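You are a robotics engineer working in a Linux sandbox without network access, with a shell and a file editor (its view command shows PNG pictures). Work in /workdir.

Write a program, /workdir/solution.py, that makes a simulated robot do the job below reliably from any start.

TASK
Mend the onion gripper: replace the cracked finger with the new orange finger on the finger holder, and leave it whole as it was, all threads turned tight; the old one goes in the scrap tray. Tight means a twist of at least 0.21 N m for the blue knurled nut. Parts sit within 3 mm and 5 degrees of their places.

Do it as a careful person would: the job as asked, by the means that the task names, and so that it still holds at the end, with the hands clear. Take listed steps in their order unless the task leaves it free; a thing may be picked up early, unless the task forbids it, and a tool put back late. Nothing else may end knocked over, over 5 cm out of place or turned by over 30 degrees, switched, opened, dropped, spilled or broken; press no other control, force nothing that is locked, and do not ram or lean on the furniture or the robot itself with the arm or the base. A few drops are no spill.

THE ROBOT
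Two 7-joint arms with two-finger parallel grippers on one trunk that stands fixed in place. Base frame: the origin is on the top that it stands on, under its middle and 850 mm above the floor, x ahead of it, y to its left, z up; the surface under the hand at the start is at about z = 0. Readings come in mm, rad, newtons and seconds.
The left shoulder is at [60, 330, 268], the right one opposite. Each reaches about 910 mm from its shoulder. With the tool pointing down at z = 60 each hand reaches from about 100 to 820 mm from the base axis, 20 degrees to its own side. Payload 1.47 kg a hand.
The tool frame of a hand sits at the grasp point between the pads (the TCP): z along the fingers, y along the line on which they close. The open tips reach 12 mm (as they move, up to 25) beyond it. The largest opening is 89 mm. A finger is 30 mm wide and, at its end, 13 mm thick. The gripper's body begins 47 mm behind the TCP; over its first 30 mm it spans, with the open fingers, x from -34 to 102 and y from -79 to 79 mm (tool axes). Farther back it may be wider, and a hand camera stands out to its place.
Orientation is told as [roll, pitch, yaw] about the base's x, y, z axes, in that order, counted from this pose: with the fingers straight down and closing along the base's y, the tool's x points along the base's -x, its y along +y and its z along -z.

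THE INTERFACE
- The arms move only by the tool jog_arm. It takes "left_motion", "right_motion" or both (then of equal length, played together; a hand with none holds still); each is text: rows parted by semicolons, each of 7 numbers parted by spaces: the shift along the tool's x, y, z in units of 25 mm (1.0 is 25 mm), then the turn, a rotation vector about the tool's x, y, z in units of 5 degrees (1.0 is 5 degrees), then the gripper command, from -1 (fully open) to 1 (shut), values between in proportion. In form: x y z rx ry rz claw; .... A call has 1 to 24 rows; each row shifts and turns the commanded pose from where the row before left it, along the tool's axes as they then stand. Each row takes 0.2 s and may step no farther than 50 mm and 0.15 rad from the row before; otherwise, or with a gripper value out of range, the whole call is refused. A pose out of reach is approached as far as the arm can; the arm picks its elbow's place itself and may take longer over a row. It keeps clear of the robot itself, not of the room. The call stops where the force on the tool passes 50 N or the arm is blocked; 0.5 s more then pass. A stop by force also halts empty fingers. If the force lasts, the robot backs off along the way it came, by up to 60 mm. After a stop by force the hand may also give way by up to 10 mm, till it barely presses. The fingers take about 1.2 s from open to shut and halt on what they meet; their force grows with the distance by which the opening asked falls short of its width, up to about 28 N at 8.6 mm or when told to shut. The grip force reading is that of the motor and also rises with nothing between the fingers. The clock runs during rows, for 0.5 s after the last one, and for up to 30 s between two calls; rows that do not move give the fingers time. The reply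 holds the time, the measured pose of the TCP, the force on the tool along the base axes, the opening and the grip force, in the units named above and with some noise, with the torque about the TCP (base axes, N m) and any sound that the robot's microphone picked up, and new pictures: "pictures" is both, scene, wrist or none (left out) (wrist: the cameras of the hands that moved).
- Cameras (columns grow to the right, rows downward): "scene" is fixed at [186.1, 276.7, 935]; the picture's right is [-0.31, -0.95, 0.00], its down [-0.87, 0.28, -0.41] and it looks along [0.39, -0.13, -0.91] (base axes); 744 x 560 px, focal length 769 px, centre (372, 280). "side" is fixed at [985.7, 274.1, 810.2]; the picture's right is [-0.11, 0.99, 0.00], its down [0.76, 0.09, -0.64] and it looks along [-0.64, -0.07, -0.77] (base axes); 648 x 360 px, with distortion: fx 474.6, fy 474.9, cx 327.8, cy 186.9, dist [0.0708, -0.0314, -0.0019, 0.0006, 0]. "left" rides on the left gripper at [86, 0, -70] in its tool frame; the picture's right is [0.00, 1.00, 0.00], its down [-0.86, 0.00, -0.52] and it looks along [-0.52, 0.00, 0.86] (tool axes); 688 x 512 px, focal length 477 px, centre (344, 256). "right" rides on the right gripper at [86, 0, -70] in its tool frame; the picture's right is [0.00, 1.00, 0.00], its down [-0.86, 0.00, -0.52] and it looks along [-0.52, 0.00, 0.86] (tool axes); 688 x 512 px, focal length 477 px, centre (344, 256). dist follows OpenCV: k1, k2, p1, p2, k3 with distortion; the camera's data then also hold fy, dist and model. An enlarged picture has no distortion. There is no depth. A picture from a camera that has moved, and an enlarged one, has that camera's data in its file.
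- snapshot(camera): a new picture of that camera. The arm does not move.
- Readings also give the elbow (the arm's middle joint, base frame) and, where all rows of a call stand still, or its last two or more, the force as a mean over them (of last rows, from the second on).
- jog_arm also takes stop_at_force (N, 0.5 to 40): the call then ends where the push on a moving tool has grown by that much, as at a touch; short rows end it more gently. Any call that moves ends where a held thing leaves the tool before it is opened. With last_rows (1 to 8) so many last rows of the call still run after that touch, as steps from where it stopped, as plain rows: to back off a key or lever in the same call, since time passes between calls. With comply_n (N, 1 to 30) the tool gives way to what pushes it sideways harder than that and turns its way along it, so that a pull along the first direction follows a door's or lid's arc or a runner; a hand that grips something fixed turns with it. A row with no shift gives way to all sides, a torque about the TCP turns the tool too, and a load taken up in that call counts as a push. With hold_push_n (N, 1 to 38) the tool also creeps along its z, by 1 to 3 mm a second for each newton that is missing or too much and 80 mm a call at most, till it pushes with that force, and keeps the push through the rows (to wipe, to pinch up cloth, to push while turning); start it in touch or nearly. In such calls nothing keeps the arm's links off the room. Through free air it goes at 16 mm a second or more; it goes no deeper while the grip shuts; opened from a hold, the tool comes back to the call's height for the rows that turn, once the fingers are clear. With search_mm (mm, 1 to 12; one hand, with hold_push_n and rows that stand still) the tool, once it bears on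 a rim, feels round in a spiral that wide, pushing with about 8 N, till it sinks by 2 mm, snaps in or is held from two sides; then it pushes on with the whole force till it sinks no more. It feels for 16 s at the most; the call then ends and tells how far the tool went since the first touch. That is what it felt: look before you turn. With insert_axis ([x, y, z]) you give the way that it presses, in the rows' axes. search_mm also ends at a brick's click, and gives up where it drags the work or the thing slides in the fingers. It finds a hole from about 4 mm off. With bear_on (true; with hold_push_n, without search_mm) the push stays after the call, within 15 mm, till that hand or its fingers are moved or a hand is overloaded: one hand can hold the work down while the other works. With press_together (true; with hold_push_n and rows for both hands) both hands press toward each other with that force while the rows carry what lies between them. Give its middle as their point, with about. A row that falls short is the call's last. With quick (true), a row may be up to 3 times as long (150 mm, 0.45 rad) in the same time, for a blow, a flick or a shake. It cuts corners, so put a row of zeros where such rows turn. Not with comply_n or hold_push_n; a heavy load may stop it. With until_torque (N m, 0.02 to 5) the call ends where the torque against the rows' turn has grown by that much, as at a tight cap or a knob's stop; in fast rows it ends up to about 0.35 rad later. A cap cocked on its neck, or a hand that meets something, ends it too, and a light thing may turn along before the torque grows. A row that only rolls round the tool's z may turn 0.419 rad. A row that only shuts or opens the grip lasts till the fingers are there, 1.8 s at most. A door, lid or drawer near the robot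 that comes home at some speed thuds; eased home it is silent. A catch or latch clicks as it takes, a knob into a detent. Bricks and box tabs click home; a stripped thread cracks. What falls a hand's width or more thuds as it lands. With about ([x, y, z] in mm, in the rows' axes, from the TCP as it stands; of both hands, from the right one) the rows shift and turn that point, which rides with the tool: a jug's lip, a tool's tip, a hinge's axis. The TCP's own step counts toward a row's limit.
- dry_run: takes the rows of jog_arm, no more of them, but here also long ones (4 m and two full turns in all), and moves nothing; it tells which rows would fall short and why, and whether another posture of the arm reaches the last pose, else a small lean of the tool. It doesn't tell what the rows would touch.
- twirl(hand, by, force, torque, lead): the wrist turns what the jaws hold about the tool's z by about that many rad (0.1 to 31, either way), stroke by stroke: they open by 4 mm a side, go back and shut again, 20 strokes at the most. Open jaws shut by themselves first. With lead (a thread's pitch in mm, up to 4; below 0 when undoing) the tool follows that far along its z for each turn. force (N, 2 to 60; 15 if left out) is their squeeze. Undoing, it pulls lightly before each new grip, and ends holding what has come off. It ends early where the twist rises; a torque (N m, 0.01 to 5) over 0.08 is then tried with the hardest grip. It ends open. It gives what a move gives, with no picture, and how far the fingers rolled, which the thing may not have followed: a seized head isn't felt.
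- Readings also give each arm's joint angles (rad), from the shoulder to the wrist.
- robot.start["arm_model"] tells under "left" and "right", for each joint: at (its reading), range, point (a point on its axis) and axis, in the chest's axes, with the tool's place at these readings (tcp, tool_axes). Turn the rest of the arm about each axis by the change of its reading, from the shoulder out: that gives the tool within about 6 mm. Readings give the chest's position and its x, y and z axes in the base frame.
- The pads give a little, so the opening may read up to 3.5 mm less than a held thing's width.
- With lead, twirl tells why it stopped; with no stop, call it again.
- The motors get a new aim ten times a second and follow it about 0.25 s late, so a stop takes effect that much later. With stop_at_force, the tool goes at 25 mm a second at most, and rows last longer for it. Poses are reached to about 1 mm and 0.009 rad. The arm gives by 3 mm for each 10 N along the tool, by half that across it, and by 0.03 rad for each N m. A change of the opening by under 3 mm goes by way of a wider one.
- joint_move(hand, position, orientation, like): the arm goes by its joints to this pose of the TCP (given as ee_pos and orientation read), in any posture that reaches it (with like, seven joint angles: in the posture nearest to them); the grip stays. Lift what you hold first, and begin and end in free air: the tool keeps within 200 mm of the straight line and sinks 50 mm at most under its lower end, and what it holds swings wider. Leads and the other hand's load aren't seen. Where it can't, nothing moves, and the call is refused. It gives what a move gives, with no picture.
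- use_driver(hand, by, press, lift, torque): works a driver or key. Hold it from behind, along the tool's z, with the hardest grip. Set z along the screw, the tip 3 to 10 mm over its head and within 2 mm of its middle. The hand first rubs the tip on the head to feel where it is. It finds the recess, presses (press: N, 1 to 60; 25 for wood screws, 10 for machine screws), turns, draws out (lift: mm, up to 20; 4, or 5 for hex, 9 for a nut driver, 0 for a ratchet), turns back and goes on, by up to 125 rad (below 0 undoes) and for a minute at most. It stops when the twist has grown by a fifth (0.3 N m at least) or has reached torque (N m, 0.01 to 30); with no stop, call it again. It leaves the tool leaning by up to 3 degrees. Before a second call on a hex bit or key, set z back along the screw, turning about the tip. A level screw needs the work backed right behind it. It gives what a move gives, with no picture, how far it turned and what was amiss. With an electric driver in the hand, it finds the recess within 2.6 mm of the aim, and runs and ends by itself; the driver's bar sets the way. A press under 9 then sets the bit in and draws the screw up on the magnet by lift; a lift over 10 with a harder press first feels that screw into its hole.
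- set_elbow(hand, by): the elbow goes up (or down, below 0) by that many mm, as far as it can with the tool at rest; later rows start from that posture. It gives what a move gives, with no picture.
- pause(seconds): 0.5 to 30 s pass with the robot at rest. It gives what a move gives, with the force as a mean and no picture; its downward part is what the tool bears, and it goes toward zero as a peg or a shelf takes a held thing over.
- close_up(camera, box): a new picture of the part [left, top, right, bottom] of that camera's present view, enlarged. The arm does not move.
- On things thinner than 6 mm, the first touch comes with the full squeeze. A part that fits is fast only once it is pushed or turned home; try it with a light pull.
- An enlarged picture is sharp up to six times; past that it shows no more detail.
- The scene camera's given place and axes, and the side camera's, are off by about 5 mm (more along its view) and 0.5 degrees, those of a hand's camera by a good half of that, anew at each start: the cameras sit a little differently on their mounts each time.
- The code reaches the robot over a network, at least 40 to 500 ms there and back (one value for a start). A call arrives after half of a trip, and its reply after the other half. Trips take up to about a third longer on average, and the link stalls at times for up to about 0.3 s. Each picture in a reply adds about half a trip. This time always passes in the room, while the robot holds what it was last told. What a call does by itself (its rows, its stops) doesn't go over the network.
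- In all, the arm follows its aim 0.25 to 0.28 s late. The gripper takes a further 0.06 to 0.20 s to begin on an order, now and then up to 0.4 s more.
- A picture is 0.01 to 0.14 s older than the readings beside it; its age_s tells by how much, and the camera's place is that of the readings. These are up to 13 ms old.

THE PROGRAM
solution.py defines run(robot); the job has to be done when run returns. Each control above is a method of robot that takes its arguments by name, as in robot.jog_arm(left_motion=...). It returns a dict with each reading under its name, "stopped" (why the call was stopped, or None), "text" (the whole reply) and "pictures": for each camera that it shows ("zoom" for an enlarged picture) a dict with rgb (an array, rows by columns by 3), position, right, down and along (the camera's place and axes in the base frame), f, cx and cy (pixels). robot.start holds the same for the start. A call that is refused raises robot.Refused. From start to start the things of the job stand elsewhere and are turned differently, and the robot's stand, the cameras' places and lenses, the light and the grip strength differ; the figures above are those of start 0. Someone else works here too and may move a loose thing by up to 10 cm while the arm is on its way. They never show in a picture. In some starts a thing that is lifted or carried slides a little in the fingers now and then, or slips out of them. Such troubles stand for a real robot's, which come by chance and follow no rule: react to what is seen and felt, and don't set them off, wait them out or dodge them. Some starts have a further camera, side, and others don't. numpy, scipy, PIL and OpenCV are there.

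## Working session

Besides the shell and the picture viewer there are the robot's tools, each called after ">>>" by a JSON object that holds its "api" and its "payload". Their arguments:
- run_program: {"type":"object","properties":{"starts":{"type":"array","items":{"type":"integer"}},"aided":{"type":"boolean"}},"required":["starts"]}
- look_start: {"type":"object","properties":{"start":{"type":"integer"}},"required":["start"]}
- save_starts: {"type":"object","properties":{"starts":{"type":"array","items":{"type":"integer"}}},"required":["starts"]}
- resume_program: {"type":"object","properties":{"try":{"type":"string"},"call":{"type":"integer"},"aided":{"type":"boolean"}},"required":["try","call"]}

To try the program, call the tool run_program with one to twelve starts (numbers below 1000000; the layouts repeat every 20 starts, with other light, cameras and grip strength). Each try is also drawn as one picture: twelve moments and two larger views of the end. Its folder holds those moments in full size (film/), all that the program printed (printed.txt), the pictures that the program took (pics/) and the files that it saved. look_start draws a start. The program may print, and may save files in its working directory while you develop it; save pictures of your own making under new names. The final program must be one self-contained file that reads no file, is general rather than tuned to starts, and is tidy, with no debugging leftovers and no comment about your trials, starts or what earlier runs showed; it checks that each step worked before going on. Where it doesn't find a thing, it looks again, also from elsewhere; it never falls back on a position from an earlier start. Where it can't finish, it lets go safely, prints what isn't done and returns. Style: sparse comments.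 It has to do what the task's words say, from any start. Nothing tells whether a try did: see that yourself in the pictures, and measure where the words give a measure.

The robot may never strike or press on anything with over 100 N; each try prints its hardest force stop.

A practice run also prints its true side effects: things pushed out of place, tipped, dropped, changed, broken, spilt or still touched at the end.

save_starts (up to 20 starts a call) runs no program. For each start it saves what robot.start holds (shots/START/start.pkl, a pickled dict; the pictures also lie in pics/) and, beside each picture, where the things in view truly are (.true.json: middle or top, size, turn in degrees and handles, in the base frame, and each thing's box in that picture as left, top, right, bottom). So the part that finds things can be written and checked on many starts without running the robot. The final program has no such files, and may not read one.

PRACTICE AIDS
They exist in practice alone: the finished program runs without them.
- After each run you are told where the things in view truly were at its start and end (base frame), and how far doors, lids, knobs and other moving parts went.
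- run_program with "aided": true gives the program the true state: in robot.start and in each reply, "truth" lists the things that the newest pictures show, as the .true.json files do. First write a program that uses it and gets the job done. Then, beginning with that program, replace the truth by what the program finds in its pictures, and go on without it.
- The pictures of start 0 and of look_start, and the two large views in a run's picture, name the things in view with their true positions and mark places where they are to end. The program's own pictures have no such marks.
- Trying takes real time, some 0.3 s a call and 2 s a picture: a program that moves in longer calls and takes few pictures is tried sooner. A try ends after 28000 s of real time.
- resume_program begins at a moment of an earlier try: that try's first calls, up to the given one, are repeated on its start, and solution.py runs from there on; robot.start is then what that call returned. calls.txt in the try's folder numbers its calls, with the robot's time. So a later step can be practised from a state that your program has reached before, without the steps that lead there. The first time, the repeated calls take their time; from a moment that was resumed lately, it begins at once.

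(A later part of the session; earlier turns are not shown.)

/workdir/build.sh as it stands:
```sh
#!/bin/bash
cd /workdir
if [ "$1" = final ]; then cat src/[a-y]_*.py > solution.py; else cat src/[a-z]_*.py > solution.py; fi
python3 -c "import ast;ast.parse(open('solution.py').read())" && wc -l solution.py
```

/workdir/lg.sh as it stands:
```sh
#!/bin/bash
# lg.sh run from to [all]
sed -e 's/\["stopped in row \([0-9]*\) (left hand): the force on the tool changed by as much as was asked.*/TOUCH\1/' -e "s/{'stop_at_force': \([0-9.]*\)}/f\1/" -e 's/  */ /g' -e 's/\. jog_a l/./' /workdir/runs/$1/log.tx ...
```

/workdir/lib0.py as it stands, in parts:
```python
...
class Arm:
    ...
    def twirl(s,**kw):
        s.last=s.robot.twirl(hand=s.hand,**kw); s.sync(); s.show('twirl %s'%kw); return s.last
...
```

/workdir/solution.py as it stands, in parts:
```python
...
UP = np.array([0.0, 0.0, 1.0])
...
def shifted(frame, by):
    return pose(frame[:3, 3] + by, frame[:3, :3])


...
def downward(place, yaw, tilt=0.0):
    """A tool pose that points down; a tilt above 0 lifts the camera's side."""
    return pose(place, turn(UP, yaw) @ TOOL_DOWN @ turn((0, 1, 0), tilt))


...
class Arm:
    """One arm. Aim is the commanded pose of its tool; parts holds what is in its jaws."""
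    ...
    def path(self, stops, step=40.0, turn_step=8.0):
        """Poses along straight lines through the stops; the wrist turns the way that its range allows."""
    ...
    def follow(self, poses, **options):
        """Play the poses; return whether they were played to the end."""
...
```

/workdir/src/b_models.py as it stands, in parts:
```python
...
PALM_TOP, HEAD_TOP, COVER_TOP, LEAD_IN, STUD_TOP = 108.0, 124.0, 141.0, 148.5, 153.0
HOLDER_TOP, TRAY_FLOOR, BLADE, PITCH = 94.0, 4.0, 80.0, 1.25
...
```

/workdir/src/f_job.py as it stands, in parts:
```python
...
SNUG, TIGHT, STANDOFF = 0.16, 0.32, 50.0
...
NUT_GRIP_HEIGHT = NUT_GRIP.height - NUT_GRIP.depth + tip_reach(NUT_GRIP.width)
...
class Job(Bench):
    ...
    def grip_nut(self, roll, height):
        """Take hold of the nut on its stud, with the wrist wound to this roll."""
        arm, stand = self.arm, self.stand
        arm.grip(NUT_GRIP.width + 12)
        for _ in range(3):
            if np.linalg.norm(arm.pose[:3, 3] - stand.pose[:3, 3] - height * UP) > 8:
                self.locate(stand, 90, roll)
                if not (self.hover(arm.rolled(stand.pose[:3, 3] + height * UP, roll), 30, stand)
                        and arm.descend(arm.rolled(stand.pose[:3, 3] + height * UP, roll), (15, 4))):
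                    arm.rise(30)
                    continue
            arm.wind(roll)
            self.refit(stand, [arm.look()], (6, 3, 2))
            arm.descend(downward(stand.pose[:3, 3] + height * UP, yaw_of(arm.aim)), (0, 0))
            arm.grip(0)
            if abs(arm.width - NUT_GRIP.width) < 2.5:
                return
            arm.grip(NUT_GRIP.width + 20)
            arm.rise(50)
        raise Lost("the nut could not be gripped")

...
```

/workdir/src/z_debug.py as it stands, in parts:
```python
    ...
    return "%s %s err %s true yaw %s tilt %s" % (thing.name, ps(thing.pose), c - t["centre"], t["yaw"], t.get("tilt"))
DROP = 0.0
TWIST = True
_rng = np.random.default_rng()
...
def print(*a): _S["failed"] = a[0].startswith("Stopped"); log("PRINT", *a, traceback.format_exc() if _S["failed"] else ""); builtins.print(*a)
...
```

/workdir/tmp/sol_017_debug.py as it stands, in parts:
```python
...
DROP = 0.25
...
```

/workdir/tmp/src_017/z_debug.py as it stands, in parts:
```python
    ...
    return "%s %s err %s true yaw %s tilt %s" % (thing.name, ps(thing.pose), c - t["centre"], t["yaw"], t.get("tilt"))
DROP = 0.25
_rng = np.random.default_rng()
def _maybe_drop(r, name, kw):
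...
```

```bash
cd /workdir && ./lg.sh 023_start118 243 253 200 | cut -c1-170; ./lg.sh 023_start119 224 232 200 | cut -c1-170; ./lg.sh 023_start119 76 92 200 | cut -c1-150
```

```text
 418.7 #243 refit share 0.85 True onion gripper [446.7 364.7 0.0 y97 l0.0] err [-0.2 0.3 -0.5] true yaw -173.0 tilt 0
 418.7 #244 check_hold share 0.99 held [0.5 -1.0 -33.1 y180 l2.4] cover [446.5 366.4 168.6 y97 l0.3] err [-0.5 -0.6 0.1] true yaw -173.0 tilt 1
 418.7 #244 refit share 0.85 True onion gripper [446.7 364.7 0.0 y97 l0.0] err [-0.2 0.4 -0.5] true yaw -173.0 tilt 0
 420.7 #245 . f4.0 [446.4, 366.0, 194.8] [ 1.8 1.8 -82.8] F [0.0, -0.9, -1.3] Tz 0.0 w 35.9 j6 1.2 j7 2.161 el 514 
 421.5 #246 . f4.0 [446.4, 364.4, 192.0] [ 1.9 1.8 -82.8] F [0.2, -0.3, -1.1] Tz 0.0 w 35.9 j6 1.2 j7 2.166 el 514 
 422.3 #247 . f4.0 [446.4, 364.5, 189.9] [ 1.9 1.8 -82.8] F [0.4, 0.0, -0.6] Tz 0.01 w 35.9 j6 1.2 j7 2.166 el 514 
 424.4 #248 . f3 [446.4, 364.4, 180.3] [ 1.9 1.7 -82.8] F [0.4, -2.5, -0.1] Tz 0.03 w 35.9 j6 1.1 j7 2.168 el 516 
 425.8 #249 . f6 [446.5, 364.4, 174.1] [ 1.8 1.7 -82.7] F [-0.4, -0.6, 0.5] Tz 0.01 w 35.9 j6 1.1 j7 2.171 el 517 TOUCH4
 427.1 #250 . f6 [446.7, 364.2, 174.1] [ 1.9 1.7 -82.7] F [-1.4, -0.1, 0.0] Tz -0.01 w 35.9 j6 1.1 j7 2.171 el 517 TOUCH3
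 432.7 #251 . {'hold_push_n': 5, 'search_mm': 3} [446.3, 364.0, 156.7] [ 1.8 1.8 -82.7] F [-1.1, 0.1, -0.1] Tz 0.01 w 35.9 j6 1.0 j7 2.176 el 518 ['the left tool went sin
 433.9 #252 . [446.3, 364.0, 156.6] [ 1.8 1.8 -82.7] F [-0.5, 0.0, 0.4] Tz -0.01 w 50.1 j6 1.0 j7 2.176 el 518 
 435.7 #253 . f12.0 [446.0, 363.8, 182.8] [ 1.9 1.8 -82.7] F [0.3, -0.6, -0.2] Tz 0.05 w 50.1 j6 1.1 j7 2.169 el 513 
 435.7 #253 > find cover
 388.2 #224 check_hold share 0.93 held [-0.9 -0.8 -31.0 y-180 l1.4] cover [417.3 374.8 170.1 y103 l0.1] err [-0.7 -1.2 0.6] true yaw -167.0 tilt 0
 388.2 #224 refit share 0.77 True onion gripper [415.1 374.8 0.0 y103 l0.0] err [-0. -0.3 -0.5] true yaw -167.0 tilt 0
 390.2 #225 . f4.0 [417.3, 373.1, 193.9] [ 0.9 1. -77.4] F [-0.4, 0.5, 0.1] Tz -0.02 w 35.9 j6 1.0 j7 1.962 el 549 
 391.2 #226 . f4.0 [415.7, 373.6, 190.8] [ 0.9 1. -77.4] F [0.1, 0.4, -1.3] Tz 0.0 w 35.9 j6 1.0 j7 1.963 el 549 
 392.0 #227 . f4.0 [416.0, 374.2, 187.3] [ 0.9 1. -77.4] F [-1.1, -0.4, 0.1] Tz -0.01 w 35.9 j6 1.0 j7 1.962 el 548 
 393.5 #228 . f3 [416.4, 373.9, 184.0] [ 1. 1. -77.4] F [0.7, 0.3, -0.7] Tz 0.0 w 35.9 j6 1.0 j7 1.962 el 553 TOUCH5
 395.5 #229 . f6 [416.4, 372.9, 172.4] [ 0.9 1. -77.4] F [-0.4, -0.5, 0.5] Tz 0.01 w 35.9 j6 1.0 j7 1.963 el 554 TOUCH6
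 396.8 #230 . f6 [416.4, 373.8, 172.4] [ 0.9 1. -77.4] F [-0.1, 0.9, 1.4] Tz 0.01 w 35.9 j6 1.0 j7 1.963 el 552 TOUCH2
 402.6 #231 . {'hold_push_n': 5, 'search_mm': 3} [416.1, 373.7, 155.3] [ 0.8 0.7 -77.4] F [0.0, 0.6, 0.0] Tz 0.02 w 35.9 j6 0.9 j7 1.957 el 557 ['the left tool went since
 403.9 #232 . [416.1, 373.7, 155.3] [ 0.8 0.7 -77.4] F [-0.1, -0.4, -0.2] Tz 0.01 w 49.9 j6 0.9 j7 1.957 el 557 
 137.0 #76 . f4.0 [417.7, 374.7, 172.3] [ 0.1 -0.2 61.6] F [0.5, 0.0, -0.3] Tz 0.03 w 40.4 j6 0.9 j7 -2.267 el 565 
 138.5 #77 . [418.1, 374.3, 172.1] [ 0. -0.2 61.6] F [1.8, -2.2, -0.2] Tz 0.02 w 28.9 j6 0.9 j7 -2.267 el 564 
 141.7 #78 . [418.0, 374.4, 173.3] [ 0.1 0. -13.5] F [2.9, 3.5, -0.3] Tz -0.03 w 28.9 j6 1.1 j7 2.271 el 519 
 142.8 #79 . f4 [416.3, 375.2, 173.1] [ 0.1 0.1 -13.1] F [-0.8, 4.5, 0.8] Tz 0.02 w 28.9 j6 1.1 j7 2.274 el 515 TOUCH3
 143.7 #80 . [416.3, 375.2, 173.1] [ 0.1 0. -13.1] F [1.2, 7.1, -0.3] Tz 0.03 w 28.9 j6 1.1 j7 2.274 el 515 
 145.3 #81 . [416.3, 375.2, 173.0] [ 0.1 0.1 -12.9] F [-0.8, -0.6, -0.5] Tz 0.0 w 42.0 j6 1.1 j7 2.278 el 515 
 148.6 #82 . [417.7, 374.1, 172.7] [ 0.3 0. 60.5] F [0.0, -0.2, -0.4] Tz 0.01 w 42.0 j6 0.9 j7 -2.279 el 563 
 148.6 #83 refit share 0.86 True onion gripper [416.6 374.6 0.0 y102 l0.0] err [ 0.2 -0.6 -0.5] true yaw -168.0 tilt 0
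 149.8 #84 . f4.0 [417.1, 375.7, 172.9] [ 0.4 0. 60.7] F [0.7, 0.1, 0.5] Tz -0.04 w 42.0 j6 0.9 j7 -2.279 el 563 
 150.6 #85 . f4.0 [416.7, 374.5, 172.7] [ 0.4 0. 60.7] F [0.0, 0.7, 0.0] Tz 0.01 w 42.0 j6 0.9 j7 -2.278 el 563 
 152.0 #86 . [416.6, 374.6, 172.7] [ 0.4 0. 60.7] F [-0.2, 1.1, 0.9] Tz 0.01 w 30.0 j6 0.9 j7 -2.278 el 563 
 155.2 #87 . [415.3, 375.7, 173.9] [ 0. 0.1 -13.5] F [-3.0, 5.4, -0.1] Tz -0.02 w 30.0 j6 1.1 j7 2.271 el 517 
 156.4 #88 . f4 [415.3, 375.7, 173.9] [ 0. 0.1 -13.2] F [0.6, -0.4, -0.5] Tz 0.04 w 30.0 j6 1.1 j7 2.276 el 517 TOUCH3
 157.3 #89 . [415.3, 375.7, 173.9] [ 0. 0.2 -13.6] F [-2.8, 0.7, -0.2] Tz 0.02 w 30.0 j6 1.1 j7 2.269 el 517 
 158.5 #90 . [416.2, 375.2, 173.7] [ 0. 0.2 -13.6] F [0.9, 0.2, -0.5] Tz 0.03 w 41.8 j6 1.1 j7 2.271 el 518 
 161.9 #91 . [416.5, 374.3, 173.8] [ 0.1 0.1 61. ] F [0.1, -0.5, 0.2] Tz 0.0 w 41.8 j6 0.9 j7 -2.274 el 563 
 161.9 #92 refit share 0.85 True onion gripper [415.4 374.8 0.0 y103 l0.0] err [ 0.3 -0.3 -0.5] true yaw -167.0 tilt 0
```

```bash
cd /workdir && python3 - <<'EOF'
def sub(path, old, new, n=1):
    s=open(path).read(); assert s.count(old)==n, (path, old, s.count(old)); open(path,'w').write(s.replace(old,new))
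sub('src/f_job.py','''        for _ in range(3):
            self.grip_nut(60, COVER_TOP + NUT_GRIP_HEIGHT)
            arm.reply = self.robot.twirl(hand=arm.side, by=3, force=30, torque=TIGHT, lead=PITCH)''','''        for torque in (TIGHT, TIGHT, 0.85 * TIGHT):
            self.grip_nut(60, COVER_TOP + NUT_GRIP_HEIGHT)
            arm.reply = self.robot.twirl(hand=arm.side, by=3, force=30, torque=torque, lead=PITCH)''')
sub('src/z_debug.py','DROP = 0.0\nTWIST = True','DROP = 0.25\nTWIST = False')
EOF
./build.sh
```

```text
1398 solution.py
```

>>> {"api": "run_program", "payload": {"starts": [120,121,122,123,124,125,126,127,128,129], "aided": true}}

```text
start 120: the program ran to its end; ended at 916 s after 470 calls; force stops 0; side effects: none; picture: runs/025_start120/film.png
truly, at the start (base frame, mm): onion gripper middle [537.0, 365.0, 77.0], turned 161.0 degrees; orange finger middle [531.0, 350.0, 76.0], turned 161.0 degrees; orange finger middle [575.0, 371.0, 76.0], turned -109.0 degrees; orange finger middle [510.0, 393.0, 76.0], turned -109.0 degrees; orange finger middle [435.0, 195.0, 62.0], turned 70.0 degrees; round cover middle [542.0, 382.0, 132.0], turned 161.0 degrees; blue knurled nut middle [543.0, 382.0, 149.0], turned 161.0 degrees; cracked finger middle [554.0, 414.0, 76.0], turned 161.0 degrees; grip scrap top [594.0, 69.0, 4.0], turned 69.0 degrees; onion middle [258.0, 417.0, 31.0], turned 0.0 degrees; onion middle [266.0, 496.0, 36.0], turned 0.0 degrees; finger holder middle [435.0, 195.0, 47.0], turned 70.0 degrees; onion middle [250.0, 20.0, 31.0], turned 0.0 degrees; scrap tray middle [594.0, 69.0, 13.0], turned 69.0 degrees; onion middle [124.0, 510.0, 33.0], turned 0.0 degrees
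truly, at the end (base frame, mm): onion gripper middle [536.0, 366.0, 77.0], turned 162.0 degrees; orange finger middle [531.0, 351.0, 76.0], turned 161.0 degrees; orange finger middle [574.0, 372.0, 76.0], turned -108.0 degrees; orange finger middle [552.0, 415.0, 76.0], turned 162.0 degrees; round cover middle [542.0, 384.0, 132.0], turned 161.0 degrees; blue knurled nut middle [542.0, 383.0, 149.0], turned -131.0 degrees; cracked finger middle [598.0, 75.0, 11.0], turned -21.0 degrees; grip scrap top [594.0, 69.0, 4.0], turned 69.0 degrees; finger holder middle [435.0, 195.0, 47.0], turned 70.0 degrees; onion middle [240.0, -310.0, 36.0], turned 0.0 degrees; scrap tray middle [594.0, 69.0, 13.0], turned 69.0 degrees; onion middle [258.0, 417.0, 31.0], turned 0.0 degrees; onion middle [266.0, 496.0, 36.0], turned 0.0 degrees
Looking again: the nut slipped out of the jaws.
The onion gripper is mended.

start 121: the program ran to its end; ended at 773 s after 374 calls; force stops 0; side effects: none; picture: runs/025_start121/film.png
truly, at the start (base frame, mm): onion gripper middle [456.0, 298.0, 77.0], turned 171.0 degrees; orange finger middle [454.0, 281.0, 76.0], turned 171.0 degrees; orange finger middle [493.0, 310.0, 76.0], turned -99.0 degrees; orange finger middle [425.0, 320.0, 76.0], turned -99.0 degrees; orange finger middle [475.0, 81.0, 62.0], turned 59.0 degrees; round cover middle [459.0, 315.0, 132.0], turned 172.0 degrees; blue knurled nut middle [459.0, 315.0, 149.0], turned 171.0 degrees; cracked finger middle [464.0, 348.0, 76.0], turned 171.0 degrees; grip scrap top [589.0, 128.0, 4.0], turned 89.0 degrees; onion middle [216.0, 446.0, 36.0], turned 0.0 degrees; onion middle [208.0, 367.0, 31.0], turned 0.0 degrees; finger holder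 middle [475.0, 81.0, 47.0], turned 59.0 degrees; onion middle [200.0, -30.0, 31.0], turned 0.0 degrees
truly, at the end (base frame, mm): onion gripper middle [456.0, 299.0, 77.0], turned 173.0 degrees; orange finger middle [454.0, 283.0, 76.0], turned 173.0 degrees; orange finger middle [492.0, 312.0, 76.0], turned -97.0 degrees; orange finger middle [424.0, 321.0, 76.0], turned -97.0 degrees; orange finger middle [463.0, 351.0, 76.0], turned 173.0 degrees; round cover middle [459.0, 317.0, 132.0], turned 175.0 degrees; blue knurled nut middle [458.0, 317.0, 149.0], turned 11.0 degrees; cracked finger middle [590.0, 135.0, 11.0], turned -1.0 degrees; grip scrap top [589.0, 127.0, 4.0], turned 89.0 degrees; onion middle [208.0, 367.0, 31.0], turned 0.0 degrees; onion middle [216.0, 446.0, 36.0], turned 0.0 degrees; finger holder middle [475.0, 81.0, 47.0], turned 59.0 degrees; scrap tray middle [589.0, 127.0, 13.0], turned 89.0 degrees; onion middle [74.0, 460.0, 33.0], turned 0.0 degrees
Looking again: the cover slipped out of the jaws.
The onion gripper is mended.

start 122: the program ran to its end; ended at 644 s after 377 calls; force stops 0; side effects: none; picture: runs/025_start122/film.png
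truly, at the start (base frame, mm): onion gripper middle [480.0, 361.0, 77.0], turned -177.0 degrees; orange finger middle [481.0, 345.0, 76.0], turned -177.0 degrees; orange finger middle [513.0, 381.0, 76.0], turned -87.0 degrees; orange finger middle [445.0, 377.0, 76.0], turned -87.0 degrees; orange finger middle [583.0, 193.0, 62.0], turned 51.0 degrees; round cover middle [479.0, 379.0, 132.0], turned -177.0 degrees; blue knurled nut middle [479.0, 379.0, 149.0], turned -177.0 degrees; cracked finger middle [477.0, 412.0, 76.0], turned -177.0 degrees; grip scrap top [620.0, 353.0, 4.0], turned 95.0 degrees; onion middle [266.0, 496.0, 36.0], turned 0.0 degrees; onion middle [258.0, 417.0, 31.0], turned 0.0 degrees; onion middle [250.0, 20.0, 31.0], turned 0.0 degrees; onion middle [124.0, 510.0, 33.0], turned 0.0 degrees
truly, at the end (base frame, mm): onion gripper middle [480.0, 361.0, 77.0], turned -176.0 degrees; orange finger middle [481.0, 345.0, 76.0], turned -176.0 degrees; orange finger middle [513.0, 381.0, 76.0], turned -86.0 degrees; orange finger middle [445.0, 377.0, 76.0], turned -86.0 degrees; orange finger middle [477.0, 412.0, 76.0], turned -176.0 degrees; round cover middle [479.0, 380.0, 132.0], turned -176.0 degrees; blue knurled nut middle [479.0, 379.0, 149.0], turned 92.0 degrees; cracked finger middle [617.0, 357.0, 11.0], turned 5.0 degrees; grip scrap top [620.0, 353.0, 4.0], turned 95.0 degrees; onion middle [258.0, 417.0, 31.0], turned 0.0 degrees; onion middle [266.0, 496.0, 36.0], turned 0.0 degrees; scrap tray middle [620.0, 353.0, 13.0], turned 95.0 degrees; finger holder middle [583.0, 193.0, 47.0], turned 51.0 degrees; onion middle [240.0, -310.0, 36.0], turned 0.0 degrees; onion middle [124.0, 510.0, 33.0], turned 0.0 degrees
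Looking again: the cracked finger slipped out of the jaws.
The onion gripper is mended.

start 123: the program ran to its end; ended at 755 s after 355 calls; force stops 0; side effects: none; picture: runs/025_start123/film.png
truly, at the start (base frame, mm): onion gripper middle [551.0, 359.0, 77.0], turned -176.0 degrees; orange finger middle [552.0, 343.0, 76.0], turned -176.0 degrees; orange finger middle [584.0, 379.0, 76.0], turned -86.0 degrees; orange finger middle [516.0, 374.0, 76.0], turned -86.0 degrees; orange finger middle [500.0, 155.0, 62.0], turned 86.0 degrees; round cover middle [549.0, 376.0, 132.0], turned -175.0 degrees; blue knurled nut middle [550.0, 376.0, 149.0], turned -176.0 degrees; cracked finger middle [547.0, 410.0, 76.0], turned -176.0 degrees; grip scrap top [547.0, 18.0, 4.0], turned 120.0 degrees; onion middle [258.0, 417.0, 31.0], turned 0.0 degrees; onion middle [266.0, 496.0, 36.0], turned 0.0 degrees; onion middle [250.0, 20.0, 31.0], turned 0.0 degrees; finger holder middle [500.0, 155.0, 47.0], turned 86.0 degrees; onion middle [124.0, 510.0, 33.0], turned 0.0 degrees; scrap tray middle [547.0, 18.0, 13.0], turned 120.0 degrees
truly, at the end (base frame, mm): onion gripper middle [551.0, 359.0, 77.0], turned -176.0 degrees; orange finger middle [552.0, 343.0, 76.0], turned -176.0 degrees; orange finger middle [583.0, 379.0, 76.0], turned -86.0 degrees; orange finger middle [516.0, 374.0, 76.0], turned -86.0 degrees; orange finger middle [547.0, 411.0, 76.0], turned -176.0 degrees; round cover middle [550.0, 377.0, 132.0], turned 180.0 degrees; blue knurled nut middle [550.0, 377.0, 149.0], turned 97.0 degrees; cracked finger middle [546.0, 23.0, 11.0], turned 30.0 degrees; grip scrap top [547.0, 18.0, 4.0], turned 120.0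 degrees; finger holder middle [500.0, 155.0, 47.0], turned 86.0 degrees; onion middle [240.0, -310.0, 36.0], turned 0.0 degrees; onion middle [258.0, 417.0, 31.0], turned 0.0 degrees; onion middle [266.0, 496.0, 36.0], turned 0.0 degrees; scrap tray middle [547.0, 18.0, 13.0], turned 120.0 degrees
The onion gripper is mended.

start 124: the program ran to its end; ended at 499 s after 185 calls; force stops 0; side effects: grip nut on the floor; picture: runs/025_start124/film.png
truly, at the start (base frame, mm): onion gripper middle [503.0, 354.0, 77.0], turned -172.0 degrees; orange finger middle [505.0, 338.0, 76.0], turned -172.0 degrees; orange finger middle [534.0, 376.0, 76.0], turned -82.0 degrees; orange finger middle [467.0, 366.0, 76.0], turned -82.0 degrees; orange finger middle [472.0, 210.0, 62.0], turned 79.0 degrees; round cover middle [500.0, 371.0, 132.0], turned -172.0 degrees; blue knurled nut middle [500.0, 371.0, 149.0], turned -172.0 degrees; cracked finger middle [496.0, 405.0, 76.0], turned -172.0 degrees; grip scrap top [531.0, 57.0, 4.0], turned 72.0 degrees; onion middle [250.0, 20.0, 31.0], turned 0.0 degrees; finger holder middle [472.0, 210.0, 47.0], turned 79.0 degrees; scrap tray middle [531.0, 57.0, 13.0], turned 72.0 degrees; onion middle [258.0, 417.0, 31.0], turned 0.0 degrees; onion middle [266.0, 496.0, 36.0], turned 0.0 degrees; onion middle [124.0, 510.0, 33.0], turned 0.0 degrees
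truly, at the end (base frame, mm): onion gripper middle [503.0, 354.0, 77.0], turned -172.0 degrees; orange finger middle [505.0, 338.0, 76.0], turned -172.0 degrees; orange finger middle [534.0, 376.0, 76.0], turned -82.0 degrees; orange finger middle [472.0, 210.0, 62.0], turned 79.0 degrees; round cover middle [500.0, 371.0, 133.0], turned -172.0 degrees; blue knurled nut middle [1073.0, -954.0, -835.0], turned -66.0 degrees; cracked finger middle [496.0, 405.0, 76.0], turned -172.0 degrees; grip scrap top [531.0, 57.0, 4.0], turned 72.0 degrees; onion middle [240.0, -310.0, 36.0], turned 0.0 degrees; onion middle [250.0, 20.0, 31.0], turned 0.0 degrees; blemished onion middle [80.0, -139.0, 32.0], turned 0.0 degrees
Looking again: the nut slipped out of the jaws.
Stopped: the nut was not found. Not done: take the nut off, take the cover off, find the cracked finger, scrap the cracked finger, fit the new finger, put the cover back, screw the nut on, tighten the nut.

start 125: the program ran to its end; ended at 669 s after 389 calls; force stops 0; side effects: none; picture: runs/025_start125/film.png
truly, at the start (base frame, mm): onion gripper middle [573.0, 380.0, 77.0], turned 177.0 degrees; orange finger middle [572.0, 363.0, 76.0], turned 177.0 degrees; orange finger middle [608.0, 395.0, 76.0], turned -93.0 degrees; orange finger middle [540.0, 399.0, 76.0], turned -93.0 degrees; orange finger middle [518.0, 140.0, 62.0], turned 69.0 degrees; round cover middle [574.0, 397.0, 132.0], turned 177.0 degrees; blue knurled nut middle [574.0, 397.0, 149.0], turned 177.0 degrees; cracked finger middle [576.0, 431.0, 76.0], turned 177.0 degrees; grip scrap top [640.0, 142.0, 4.0], turned 84.0 degrees; onion middle [258.0, 417.0, 31.0], turned 0.0 degrees;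 onion middle [266.0, 496.0, 36.0], turned 0.0 degrees; onion middle [250.0, 20.0, 31.0], turned 0.0 degrees; onion middle [124.0, 510.0, 33.0], turned 0.0 degrees; finger holder middle [518.0, 140.0, 47.0], turned 69.0 degrees
truly, at the end (base frame, mm): onion gripper middle [573.0, 380.0, 77.0], turned 177.0 degrees; orange finger middle [572.0, 363.0, 76.0], turned 177.0 degrees; orange finger middle [608.0, 395.0, 76.0], turned -93.0 degrees; orange finger middle [540.0, 399.0, 76.0], turned -93.0 degrees; orange finger middle [576.0, 432.0, 76.0], turned 177.0 degrees; round cover middle [574.0, 397.0, 132.0], turned 177.0 degrees; blue knurled nut middle [574.0, 397.0, 149.0], turned 124.0 degrees; cracked finger middle [638.0, 141.0, 11.0], turned 174.0 degrees; grip scrap top [640.0, 142.0, 4.0], turned 84.0 degrees; finger holder middle [518.0, 140.0, 47.0], turned 69.0 degrees; scrap tray middle [640.0, 142.0, 13.0], turned 84.0 degrees; onion middle [240.0, -310.0, 36.0], turned 0.0 degrees; onion middle [258.0, 417.0, 31.0], turned 0.0 degrees; onion middle [266.0, 496.0, 36.0], turned 0.0 degrees
Looking again: the nut slipped out of the jaws.
Looking again: the nut slipped out of the jaws.
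The onion gripper is mended.

start 126: the program ran to its end; ended at 720 s after 414 calls; force stops 0; side effects: none; picture: runs/025_start126/film.png
truly, at the start (base frame, mm): onion gripper middle [475.0, 350.0, 77.0], turned 170.0 degrees; orange finger middle [472.0, 333.0, 76.0], turned 170.0 degrees; orange finger middle [512.0, 361.0, 76.0], turned -100.0 degrees; orange finger middle [445.0, 372.0, 76.0], turned -100.0 degrees; orange finger middle [503.0, 141.0, 62.0], turned 103.0 degrees; round cover middle [478.0, 367.0, 132.0], turned 170.0 degrees; blue knurled nut middle [478.0, 367.0, 149.0], turned 170.0 degrees; cracked finger middle [484.0, 400.0, 76.0], turned 170.0 degrees; grip scrap top [597.0, -16.0, 4.0], turned 72.0 degrees; onion middle [250.0, 20.0, 31.0], turned 0.0 degrees; onion middle [258.0, 417.0, 31.0], turned 0.0 degrees; onion middle [266.0, 496.0, 36.0], turned 0.0 degrees; finger holder middle [503.0, 141.0, 47.0], turned 103.0 degrees; onion middle [124.0, 510.0, 33.0], turned 0.0 degrees
truly, at the end (base frame, mm): onion gripper middle [479.0, 351.0, 77.0], turned -180.0 degrees; orange finger middle [479.0, 335.0, 76.0], turned 180.0 degrees; orange finger middle [513.0, 369.0, 76.0], turned -89.0 degrees; orange finger middle [445.0, 368.0, 76.0], turned -89.0 degrees; orange finger middle [480.0, 403.0, 76.0], turned -180.0 degrees; round cover middle [479.0, 369.0, 132.0], turned -176.0 degrees; blue knurled nut middle [479.0, 368.0, 149.0], turned -39.0 degrees; cracked finger middle [598.0, -13.0, 11.0], turned -18.0 degrees; grip scrap top [597.0, -16.0, 4.0], turned 72.0 degrees; onion middle [258.0, 417.0, 31.0], turned 0.0 degrees; onion middle [266.0, 496.0, 36.0], turned 0.0 degrees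; finger holder middle [503.0, 141.0, 47.0], turned 103.0 degrees; onion middle [240.0, -310.0, 36.0], turned 0.0 degrees; onion middle [124.0, 510.0, 33.0], turned 0.0 degrees
Looking again: the nut slipped out of the jaws.
Looking again: the new finger slipped out of the jaws.
The onion gripper is mended.

start 127: the program ran to its end; ended at 942 s after 439 calls; force stops 0; side effects: none; picture: runs/025_start127/film.png
truly, at the start (base frame, mm): onion gripper middle [514.0, 364.0, 77.0], turned 164.0 degrees; orange finger middle [510.0, 348.0, 76.0], turned 164.0 degrees; orange finger middle [552.0, 371.0, 76.0], turned -106.0 degrees; orange finger middle [486.0, 390.0, 76.0], turned -106.0 degrees; orange finger middle [511.0, 122.0, 62.0], turned 130.0 degrees; round cover middle [519.0, 381.0, 132.0], turned 164.0 degrees; blue knurled nut middle [519.0, 381.0, 149.0], turned 164.0 degrees; cracked finger middle [528.0, 413.0, 76.0], turned 164.0 degrees; grip scrap top [615.0, 29.0, 4.0], turned 97.0 degrees; onion middle [266.0, 496.0, 36.0], turned 0.0 degrees; onion middle [258.0, 417.0, 31.0], turned 0.0 degrees; finger holder middle [511.0, 122.0, 47.0], turned 130.0 degrees; scrap tray middle [615.0, 29.0, 13.0], turned 97.0 degrees; onion middle [124.0, 510.0, 33.0], turned 0.0 degrees; onion middle [250.0, 20.0, 31.0], turned 0.0 degrees
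truly, at the end (base frame, mm): onion gripper middle [514.0, 364.0, 77.0], turned 164.0 degrees; orange finger middle [510.0, 348.0, 76.0], turned 164.0 degrees; orange finger middle [552.0, 372.0, 76.0], turned -106.0 degrees; orange finger middle [486.0, 390.0, 76.0], turned -106.0 degrees; orange finger middle [529.0, 414.0, 76.0], turned 164.0 degrees; round cover middle [519.0, 381.0, 132.0], turned 164.0 degrees; blue knurled nut middle [519.0, 381.0, 149.0], turned 154.0 degrees; cracked finger middle [615.0, 35.0, 11.0], turned 7.0 degrees; grip scrap top [615.0, 29.0, 4.0], turned 97.0 degrees; onion middle [258.0, 417.0, 31.0], turned 0.0 degrees; onion middle [266.0, 496.0, 36.0], turned 0.0 degrees; onion middle [240.0, -310.0, 36.0], turned 0.0 degrees; finger holder middle [511.0, 122.0, 47.0], turned 130.0 degrees; onion middle [124.0, 510.0, 33.0], turned 0.0 degrees
Looking again: the nut slipped out of the jaws.
The onion gripper is mended.

start 128: the program ran to its end; ended at 760 s after 426 calls; force stops 0; side effects: none; picture: runs/025_start128/film.png
truly, at the start (base frame, mm): onion gripper middle [557.0, 364.0, 77.0], turned 162.0 degrees; orange finger middle [552.0, 348.0, 76.0], turned 162.0 degrees; orange finger middle [595.0, 370.0, 76.0], turned -108.0 degrees; orange finger middle [531.0, 392.0, 76.0], turned -108.0 degrees; orange finger middle [575.0, 233.0, 62.0], turned 92.0 degrees; round cover middle [563.0, 381.0, 132.0], turned 162.0 degrees; blue knurled nut middle [563.0, 381.0, 149.0], turned 162.0 degrees; cracked finger middle [574.0, 413.0, 76.0], turned 162.0 degrees; grip scrap top [599.0, 104.0, 4.0], turned 64.0 degrees; onion middle [250.0, 20.0, 31.0], turned 0.0 degrees; onion middle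 [258.0, 417.0, 31.0], turned 0.0 degrees; onion middle [266.0, 496.0, 36.0], turned 0.0 degrees
truly, at the end (base frame, mm): onion gripper middle [556.0, 366.0, 77.0], turned 163.0 degrees; orange finger middle [551.0, 350.0, 76.0], turned 163.0 degrees; orange finger middle [593.0, 373.0, 76.0], turned -107.0 degrees; orange finger middle [528.0, 393.0, 76.0], turned -107.0 degrees; orange finger middle [570.0, 416.0, 76.0], turned 163.0 degrees; round cover middle [560.0, 383.0, 132.0], turned 165.0 degrees; blue knurled nut middle [561.0, 383.0, 149.0], turned -107.0 degrees; cracked finger middle [602.0, 109.0, 11.0], turned -27.0 degrees; grip scrap top [599.0, 104.0, 4.0], turned 64.0 degrees; finger holder middle [575.0, 233.0, 47.0], turned 92.0 degrees; scrap tray middle [599.0, 104.0, 13.0], turned 64.0 degrees; onion middle [240.0, -310.0, 36.0], turned 0.0 degrees; onion middle [258.0, 417.0, 31.0], turned 0.0 degrees; onion middle [266.0, 496.0, 36.0], turned 0.0 degrees
Looking again: the nut slipped out of the jaws.
Looking again: the cover slipped out of the jaws.
The onion gripper is mended.

start 129: the program ran to its end; ended at 249 s after 124 calls; force stops 0; side effects: none; picture: runs/025_start129/film.png
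truly, at the start (base frame, mm): onion gripper middle [509.0, 353.0, 77.0], turned 166.0 degrees; orange finger middle [505.0, 337.0, 76.0], turned 166.0 degrees; orange finger middle [546.0, 362.0, 76.0], turned -104.0 degrees; orange finger middle [480.0, 378.0, 76.0], turned -104.0 degrees; orange finger middle [502.0, 181.0, 62.0], turned 98.0 degrees; round cover middle [513.0, 370.0, 132.0], turned 166.0 degrees; blue knurled nut middle [513.0, 370.0, 149.0], turned 166.0 degrees; cracked finger middle [521.0, 403.0, 76.0], turned 166.0 degrees; grip scrap top [644.0, 66.0, 4.0], turned 93.0 degrees; onion middle [258.0, 417.0, 31.0], turned 0.0 degrees; onion middle [266.0, 496.0, 36.0], turned 0.0 degrees; onion middle [250.0, 20.0, 31.0], turned 0.0 degrees; finger holder middle [502.0, 181.0, 47.0], turned 98.0 degrees; onion middle [124.0, 510.0, 33.0], turned 0.0 degrees; scrap tray middle [644.0, 66.0, 13.0], turned 93.0 degrees
truly, at the end (base frame, mm): onion gripper middle [508.0, 355.0, 77.0], turned 167.0 degrees; orange finger middle [503.0, 338.0, 76.0], turned 167.0 degrees; orange finger middle [545.0, 364.0, 76.0], turned -103.0 degrees; orange finger middle [478.0, 379.0, 76.0], turned -103.0 degrees; orange finger middle [502.0, 181.0, 62.0], turned 98.0 degrees; round cover middle [511.0, 372.0, 133.0], turned 167.0 degrees; blue knurled nut middle [524.0, 302.0, 22.0], turned 75.0 degrees; cracked finger middle [519.0, 405.0, 76.0], turned 167.0 degrees; grip scrap top [644.0, 66.0, 4.0], turned 93.0 degrees; finger holder middle [502.0, 181.0, 47.0], turned 98.0 degrees; onion middle [240.0, -310.0, 36.0], turned 0.0 degrees; scrap tray middle [644.0, 66.0, 13.0], turned 93.0 degrees
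Looking again: the nut slipped out of the jaws.
Stopped: there is no room to take the nut. Not done: take the nut off, take the cover off, find the cracked finger, scrap the cracked finger, fit the new finger, put the cover back, screw the nut on, tighten the nut.
```

```bash
cd /workdir && for d in runs/0{08,09,10,11,12,13,15,16,17,22,23,25}_*; do [ -f $d/log.txt ] || continue; a=$(grep -c "FORCED DROP" $d/log.txt); b=$(grep -c "left the tool\|thud" $d/log.txt); c=$(grep -c "PRINT.*slipped" $d/log.txt); if [ $b -gt 0 ] || [ $c -gt $a ]; then echo "$d forced=$a left=$b slipped=$c"; fi; done; echo; for r in 025_start124 023_start114 015_start14; do n=$(grep -m1 "left the tool" runs/$r/log.txt | awk '{print substr($2,2)}'); [ -n "$n" ] || n=$(grep -m1 "PRINT" runs/$r/log.txt | awk '{print substr($2,2)}'); echo "== $r"; ./lg.sh $r $((n-6)) $n 200 | grep -v "check_hold\|refit"; done
```

```text
runs/015_start14 forced=0 left=1 slipped=1
runs/016_start3 forced=1 left=1 slipped=2
runs/016_start5 forced=1 left=1 slipped=1
runs/022_start104 forced=0 left=1 slipped=1
runs/023_start114 forced=0 left=1 slipped=1
runs/025_start124 forced=0 left=2 slipped=1

== 025_start124
 166.5 #85 . f4.0 [500.0, 372.1, 174.7] [-0.1 -0.1 30.4] F [-0.6, -0.6, 0.7] Tz 0.01 w 41.6 j6 0.9 j7 -2.705 el 562 
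 167.8 #86 . [500.5, 371.3, 174.8] [-0.1 -0.1 30.4] F [0.2, -1.0, 0.6] Tz 0.04 w 29.6 j6 0.9 j7 -2.704 el 562 
 171.3 #87 . [500.5, 371.2, 175.8] [ -0.1 0. -19.5] F [-0.2, -0.1, 1.2] Tz -0.01 w 29.6 j6 0.9 j7 2.705 el 561 
 173.2 #88 . f4 [500.0, 371.3, 185.2] [ -0.1 -0.1 -19.7] F [-0.5, -0.6, -0.1] Tz -0.02 w 29.6 j6 1.0 j7 2.702 el 564 
 173.2 #88 > set_aside
 177.8 #91 . [559.8, 258.7, 203.6] [ -0.1 0. -87.4] F [0.2, -0.9, 0.3] Tz 0.0 w 0.0 j6 1.1 j7 1.773 el 552 ['heard: thud', 'stopped in row 17 (left hand): the held thing left the tool; cp is now the m
 177.8 #91 PRINT Looking again: the nut slipped out of the jaws. 
== 023_start114
 394.5 #216 . f4.0 [295.9, 87.4, 80.9] [ 0.6 0.4 -90.5] F [0.4, 0.3, 0.0] Tz 0.01 w 49.9 j6 0.8 j7 1.798 el 524 
 397.1 #218 . f4.0 [295.5, 87.5, 51.5] [ 0.6 0.5 -90.5] F [0.1, 0.8, -0.4] Tz 0.01 w 49.9 j6 0.7 j7 1.791 el 532 
 398.6 #219 . f4.0 [296.7, 86.8, 36.6] [ 0.6 0.5 -90.5] F [-0.1, -0.1, 0.3] Tz 0.06 w 49.9 j6 0.6 j7 1.78 el 530 
 399.7 #220 . f4.0 [297.3, 87.2, 31.0] [ 0.6 0.4 -90.5] F [-1.2, -0.6, -0.2] Tz -0.02 w 49.9 j6 0.6 j7 1.77 el 532 
 401.9 #221 . [297.2, 85.9, 31.1] [ 0.6 0.4 -90.5] F [-0.6, 0.6, 0.7] Tz -0.05 w 35.9 j6 0.6 j7 1.772 el 529 
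 404.4 #222 . f12 [295.7, 87.4, 63.3] [ 0.6 0.4 -90.5] F [0.3, -0.5, 0.0] Tz -0.01 w 0.0 j6 0.7 j7 1.799 el 531 ['stopped in row 10 (left hand): the held thing left the tool; cp is now the measured on
 404.4 #222 PRINT Looking again: the cover slipped out of the jaws. 
== 015_start14
 228.9 #122 . f4.0 [224.5, 525.5, 176.4] [-0.1 -0.2 83.9] F [-0.2, -0.8, -0.6] Tz 0.02 w 41.5 j7 -2.0 el 470 
 230.3 #123 . [223.9, 525.7, 176.3] [ 0.1 -0.2 83.9] F [-2.6, 0.7, 0.4] Tz -0.01 w 29.3 j7 -2.0 el 470 
 233.4 #124 . [223.9, 526.0, 177.5] [-0.1 0.2 -6.1] F [-1.4, -0.4, 0.6] Tz -0.05 w 29.3 j7 2.004 el 514 
 235.2 #125 . f4 [224.1, 525.7, 185.7] [ 0. 0.2 -6.2] F [0.6, -0.5, -0.1] Tz 0.0 w 29.3 j7 2.002 el 515 
 235.2 #125 > set_aside
 238.5 #128 . [359.6, 525.8, 205.0] [ -0.1 -0.1 -83.3] F [0.2, 0.5, 0.0] Tz 0.02 w 0.2 j7 1.049 el 562 ['heard: thud', 'stopped in row 12 (left hand): the held thing left the tool; cp is now the measu
 238.5 #128 PRINT Looking again: the nut slipped out of the jaws.
```

```bash
cd /workdir && grep -v " \. " runs/025_start129/log.txt | grep -A14 "FORCED" | sed -e 's/  */ /g' | cut -c1-200; echo; grep "refit.*onion gripper" runs/025_start126/log.txt | sed -e 's/  */ /g' | awk '{split($9,a,"["); x=a[2]+0; y=$10+0; if ((x-px)^2+(y-py)^2>1.2) print; px=x; py=y}' | cut -c1-150; grep "FORCED\|PRINT" runs/025_start126/log.txt | cut -c1-100
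```

```text
 182.5 #100 FORCED DROP of nut
 186.9 #101 PRINT Looking again: the nut slipped out of the jaws. 
 188.7 #102 > find nut
 194.8 #106 measure share 0.00 False nut [556.7 324.1 0.0 y39 l0.0] err [ 32.7 22.1 -14. ] true yaw 75.0 tilt 180
 194.8 #106 > search nut
 200.5 #108 spot share 0.00 False nut [556.7 324.1 0.0 y39 l0.0] err [ 32.7 22.1 -14. ] true yaw 75.0 tilt 180
 229.7 #115 measure share 0.95 True nut [522.9 302.0 29.5 y38 l180.0] err [-1.1 -0. -0.5] true yaw 75.0 tilt 180
 229.7 #115 spot share 0.95 True nut [522.9 302.0 29.5 y38 l180.0] err [-1.1 -0. -0.5] true yaw 75.0 tilt 180
 229.7 #115 > pick nut
 229.7 #115 PRINT Stopped: there is no room to take the nut. Not done: take the nut off, take the cover off, find the cracked finger, scrap the cracked finger, fit the new finger, put the cover back, 
 File "solution.py", line 1282, in run
 step()
 ~~~~^^
 File "solution.py", line 1251, in <lambda>
 ("take the nut off", lambda: self.carry(self.nut, self.set_aside, self.aside)),

 66.2 #21 refit share 0.79 True onion gripper [478.0 367.2 0.0 y80 l0.0] err [ 0. -0.1 -0.5] true yaw 170.0 tilt 0
 276.4 #151 refit share 0.78 True onion gripper [479.5 368.1 0.0 y90 l0.0] err [-0.5 -0.4 -0.5] true yaw -180.0 tilt 0
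 183.7 #100    FORCED DROP of nut
 187.1 #101   PRINT Looking again: the nut slipped out of the jaws. 
 399.2 #223    FORCED DROP of new finger
 404.2 #224   PRINT Looking again: the new finger slipped out of the jaws. 
 719.5 #414  PRINT The onion gripper is mended. 
```

```bash
cd /workdir && cp solution.py tmp/sol_025_debug.py && cat src/[a-y]_*.py > tmp/base.py && cat tmp/base.py > solution.py && cat >> solution.py <<'EOF'

def run(robot):
    arm = Arm(robot, "left"); arm.opening = 0
    goal = downward((582, 221, 202), -100)
    for p in arm.path([shifted(arm.aim, 17 * UP), goal], 20):
        arm.follow([p])
        r = arm.reply
        print(r["t"], r["left_ee_pos"], r["left_width"], r["left_gripper_force"], r["stopped"], [l for l in r["text"].split("\n") if "heard" in l])
        if r["left_width"] < 20: break
    for k in range(8):
        r = robot.snapshot(camera="scene")
        print([(x["centre"], x.get("tilt")) for x in r["truth"] if "nut" in x["name"]], end=" ")
EOF
```

```text
(no output)
```

>>> {"api": "resume_program", "payload": {"try": "025_start124", "call": 88, "aided": true}}

```text
start 124: the program ran to its end; ended at 184 s after 20 calls; force stops 0; side effects: grip nut is still touched; picture: runs/026_start124/film.png
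truly, at the start (base frame, mm): onion gripper middle [503.0, 354.0, 77.0], turned -172.0 degrees; orange finger middle [505.0, 338.0, 76.0], turned -172.0 degrees; orange finger middle [534.0, 376.0, 76.0], turned -82.0 degrees; orange finger middle [467.0, 366.0, 76.0], turned -82.0 degrees; orange finger middle [472.0, 210.0, 62.0], turned 79.0 degrees; round cover middle [500.0, 371.0, 132.0], turned -172.0 degrees; blue knurled nut middle [500.0, 371.0, 149.0], turned -172.0 degrees; cracked finger middle [496.0, 405.0, 76.0], turned -172.0 degrees; grip scrap top [531.0, 57.0, 4.0], turned 72.0 degrees; onion middle [250.0, 20.0, 31.0], turned 0.0 degrees; finger holder middle [472.0, 210.0, 47.0], turned 79.0 degrees; scrap tray middle [531.0, 57.0, 13.0], turned 72.0 degrees; onion middle [258.0, 417.0, 31.0], turned 0.0 degrees; onion middle [266.0, 496.0, 36.0], turned 0.0 degrees; onion middle [124.0, 510.0, 33.0], turned 0.0 degrees
truly, at the end (base frame, mm): onion gripper middle [503.0, 354.0, 77.0], turned -172.0 degrees; orange finger middle [505.0, 338.0, 76.0], turned -172.0 degrees; orange finger middle [534.0, 376.0, 76.0], turned -82.0 degrees; orange finger middle [467.0, 366.0, 76.0], turned -82.0 degrees; orange finger middle [472.0, 210.0, 62.0], turned 79.0 degrees; round cover middle [500.0, 371.0, 133.0], turned -172.0 degrees; blue knurled nut middle [583.0, 222.0, 172.0], turned 125.0 degrees; cracked finger middle [496.0, 405.0, 76.0], turned -172.0 degrees; grip scrap top [531.0, 57.0, 4.0], turned 72.0 degrees; finger holder middle [472.0, 210.0, 47.0], turned 79.0 degrees; scrap tray middle [531.0, 57.0, 13.0], turned 72.0 degrees; onion middle [240.0, -310.0, 36.0], turned 0.0 degrees; onion middle [258.0, 417.0, 31.0], turned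 0.0 degrees; onion middle [250.0, 20.0, 31.0], turned 0.0 degrees
171.6 [498.9, 371.5, 201.0] 29.5 27.5 None []
172.5 [507.2, 357.4, 201.6] 29.5 28.2 None []
173.4 [515.4, 343.9, 201.2] 29.5 27.9 None []
174.3 [523.8, 329.8, 200.6] 29.0 28.0 None []
175.2 [530.8, 317.2, 201.0] 29.0 27.4 None []
176.1 [537.6, 302.9, 200.8] 29.0 28.4 None []
177.0 [545.7, 290.3, 201.1] 29.0 6.9 None []
177.9 [553.1, 276.0, 201.3] 28.8 28.1 None []
178.8 [560.8, 262.6, 201.6] 28.8 27.8 None []
179.7 [567.4, 249.2, 201.5] 28.8 27.9 None []
180.6 [575.8, 235.2, 202.7] 28.8 27.7 None []
181.5 [582.8, 221.3, 202.2] 28.8 28.1 None []
[([583.0, 222.0, 172.0], 1)] [([583.0, 222.0, 172.0], 1)] [([583.0, 222.0, 172.0], 1)] [([583.0, 222.0, 172.0], 1)] [([583.0, 222.0, 172.0], 1)] [([583.0, 222.0, 172.0], 1)] [([583.0, 222.0, 172.0], 1)] [([583.0, 222.0, 172.0], 1)]
```

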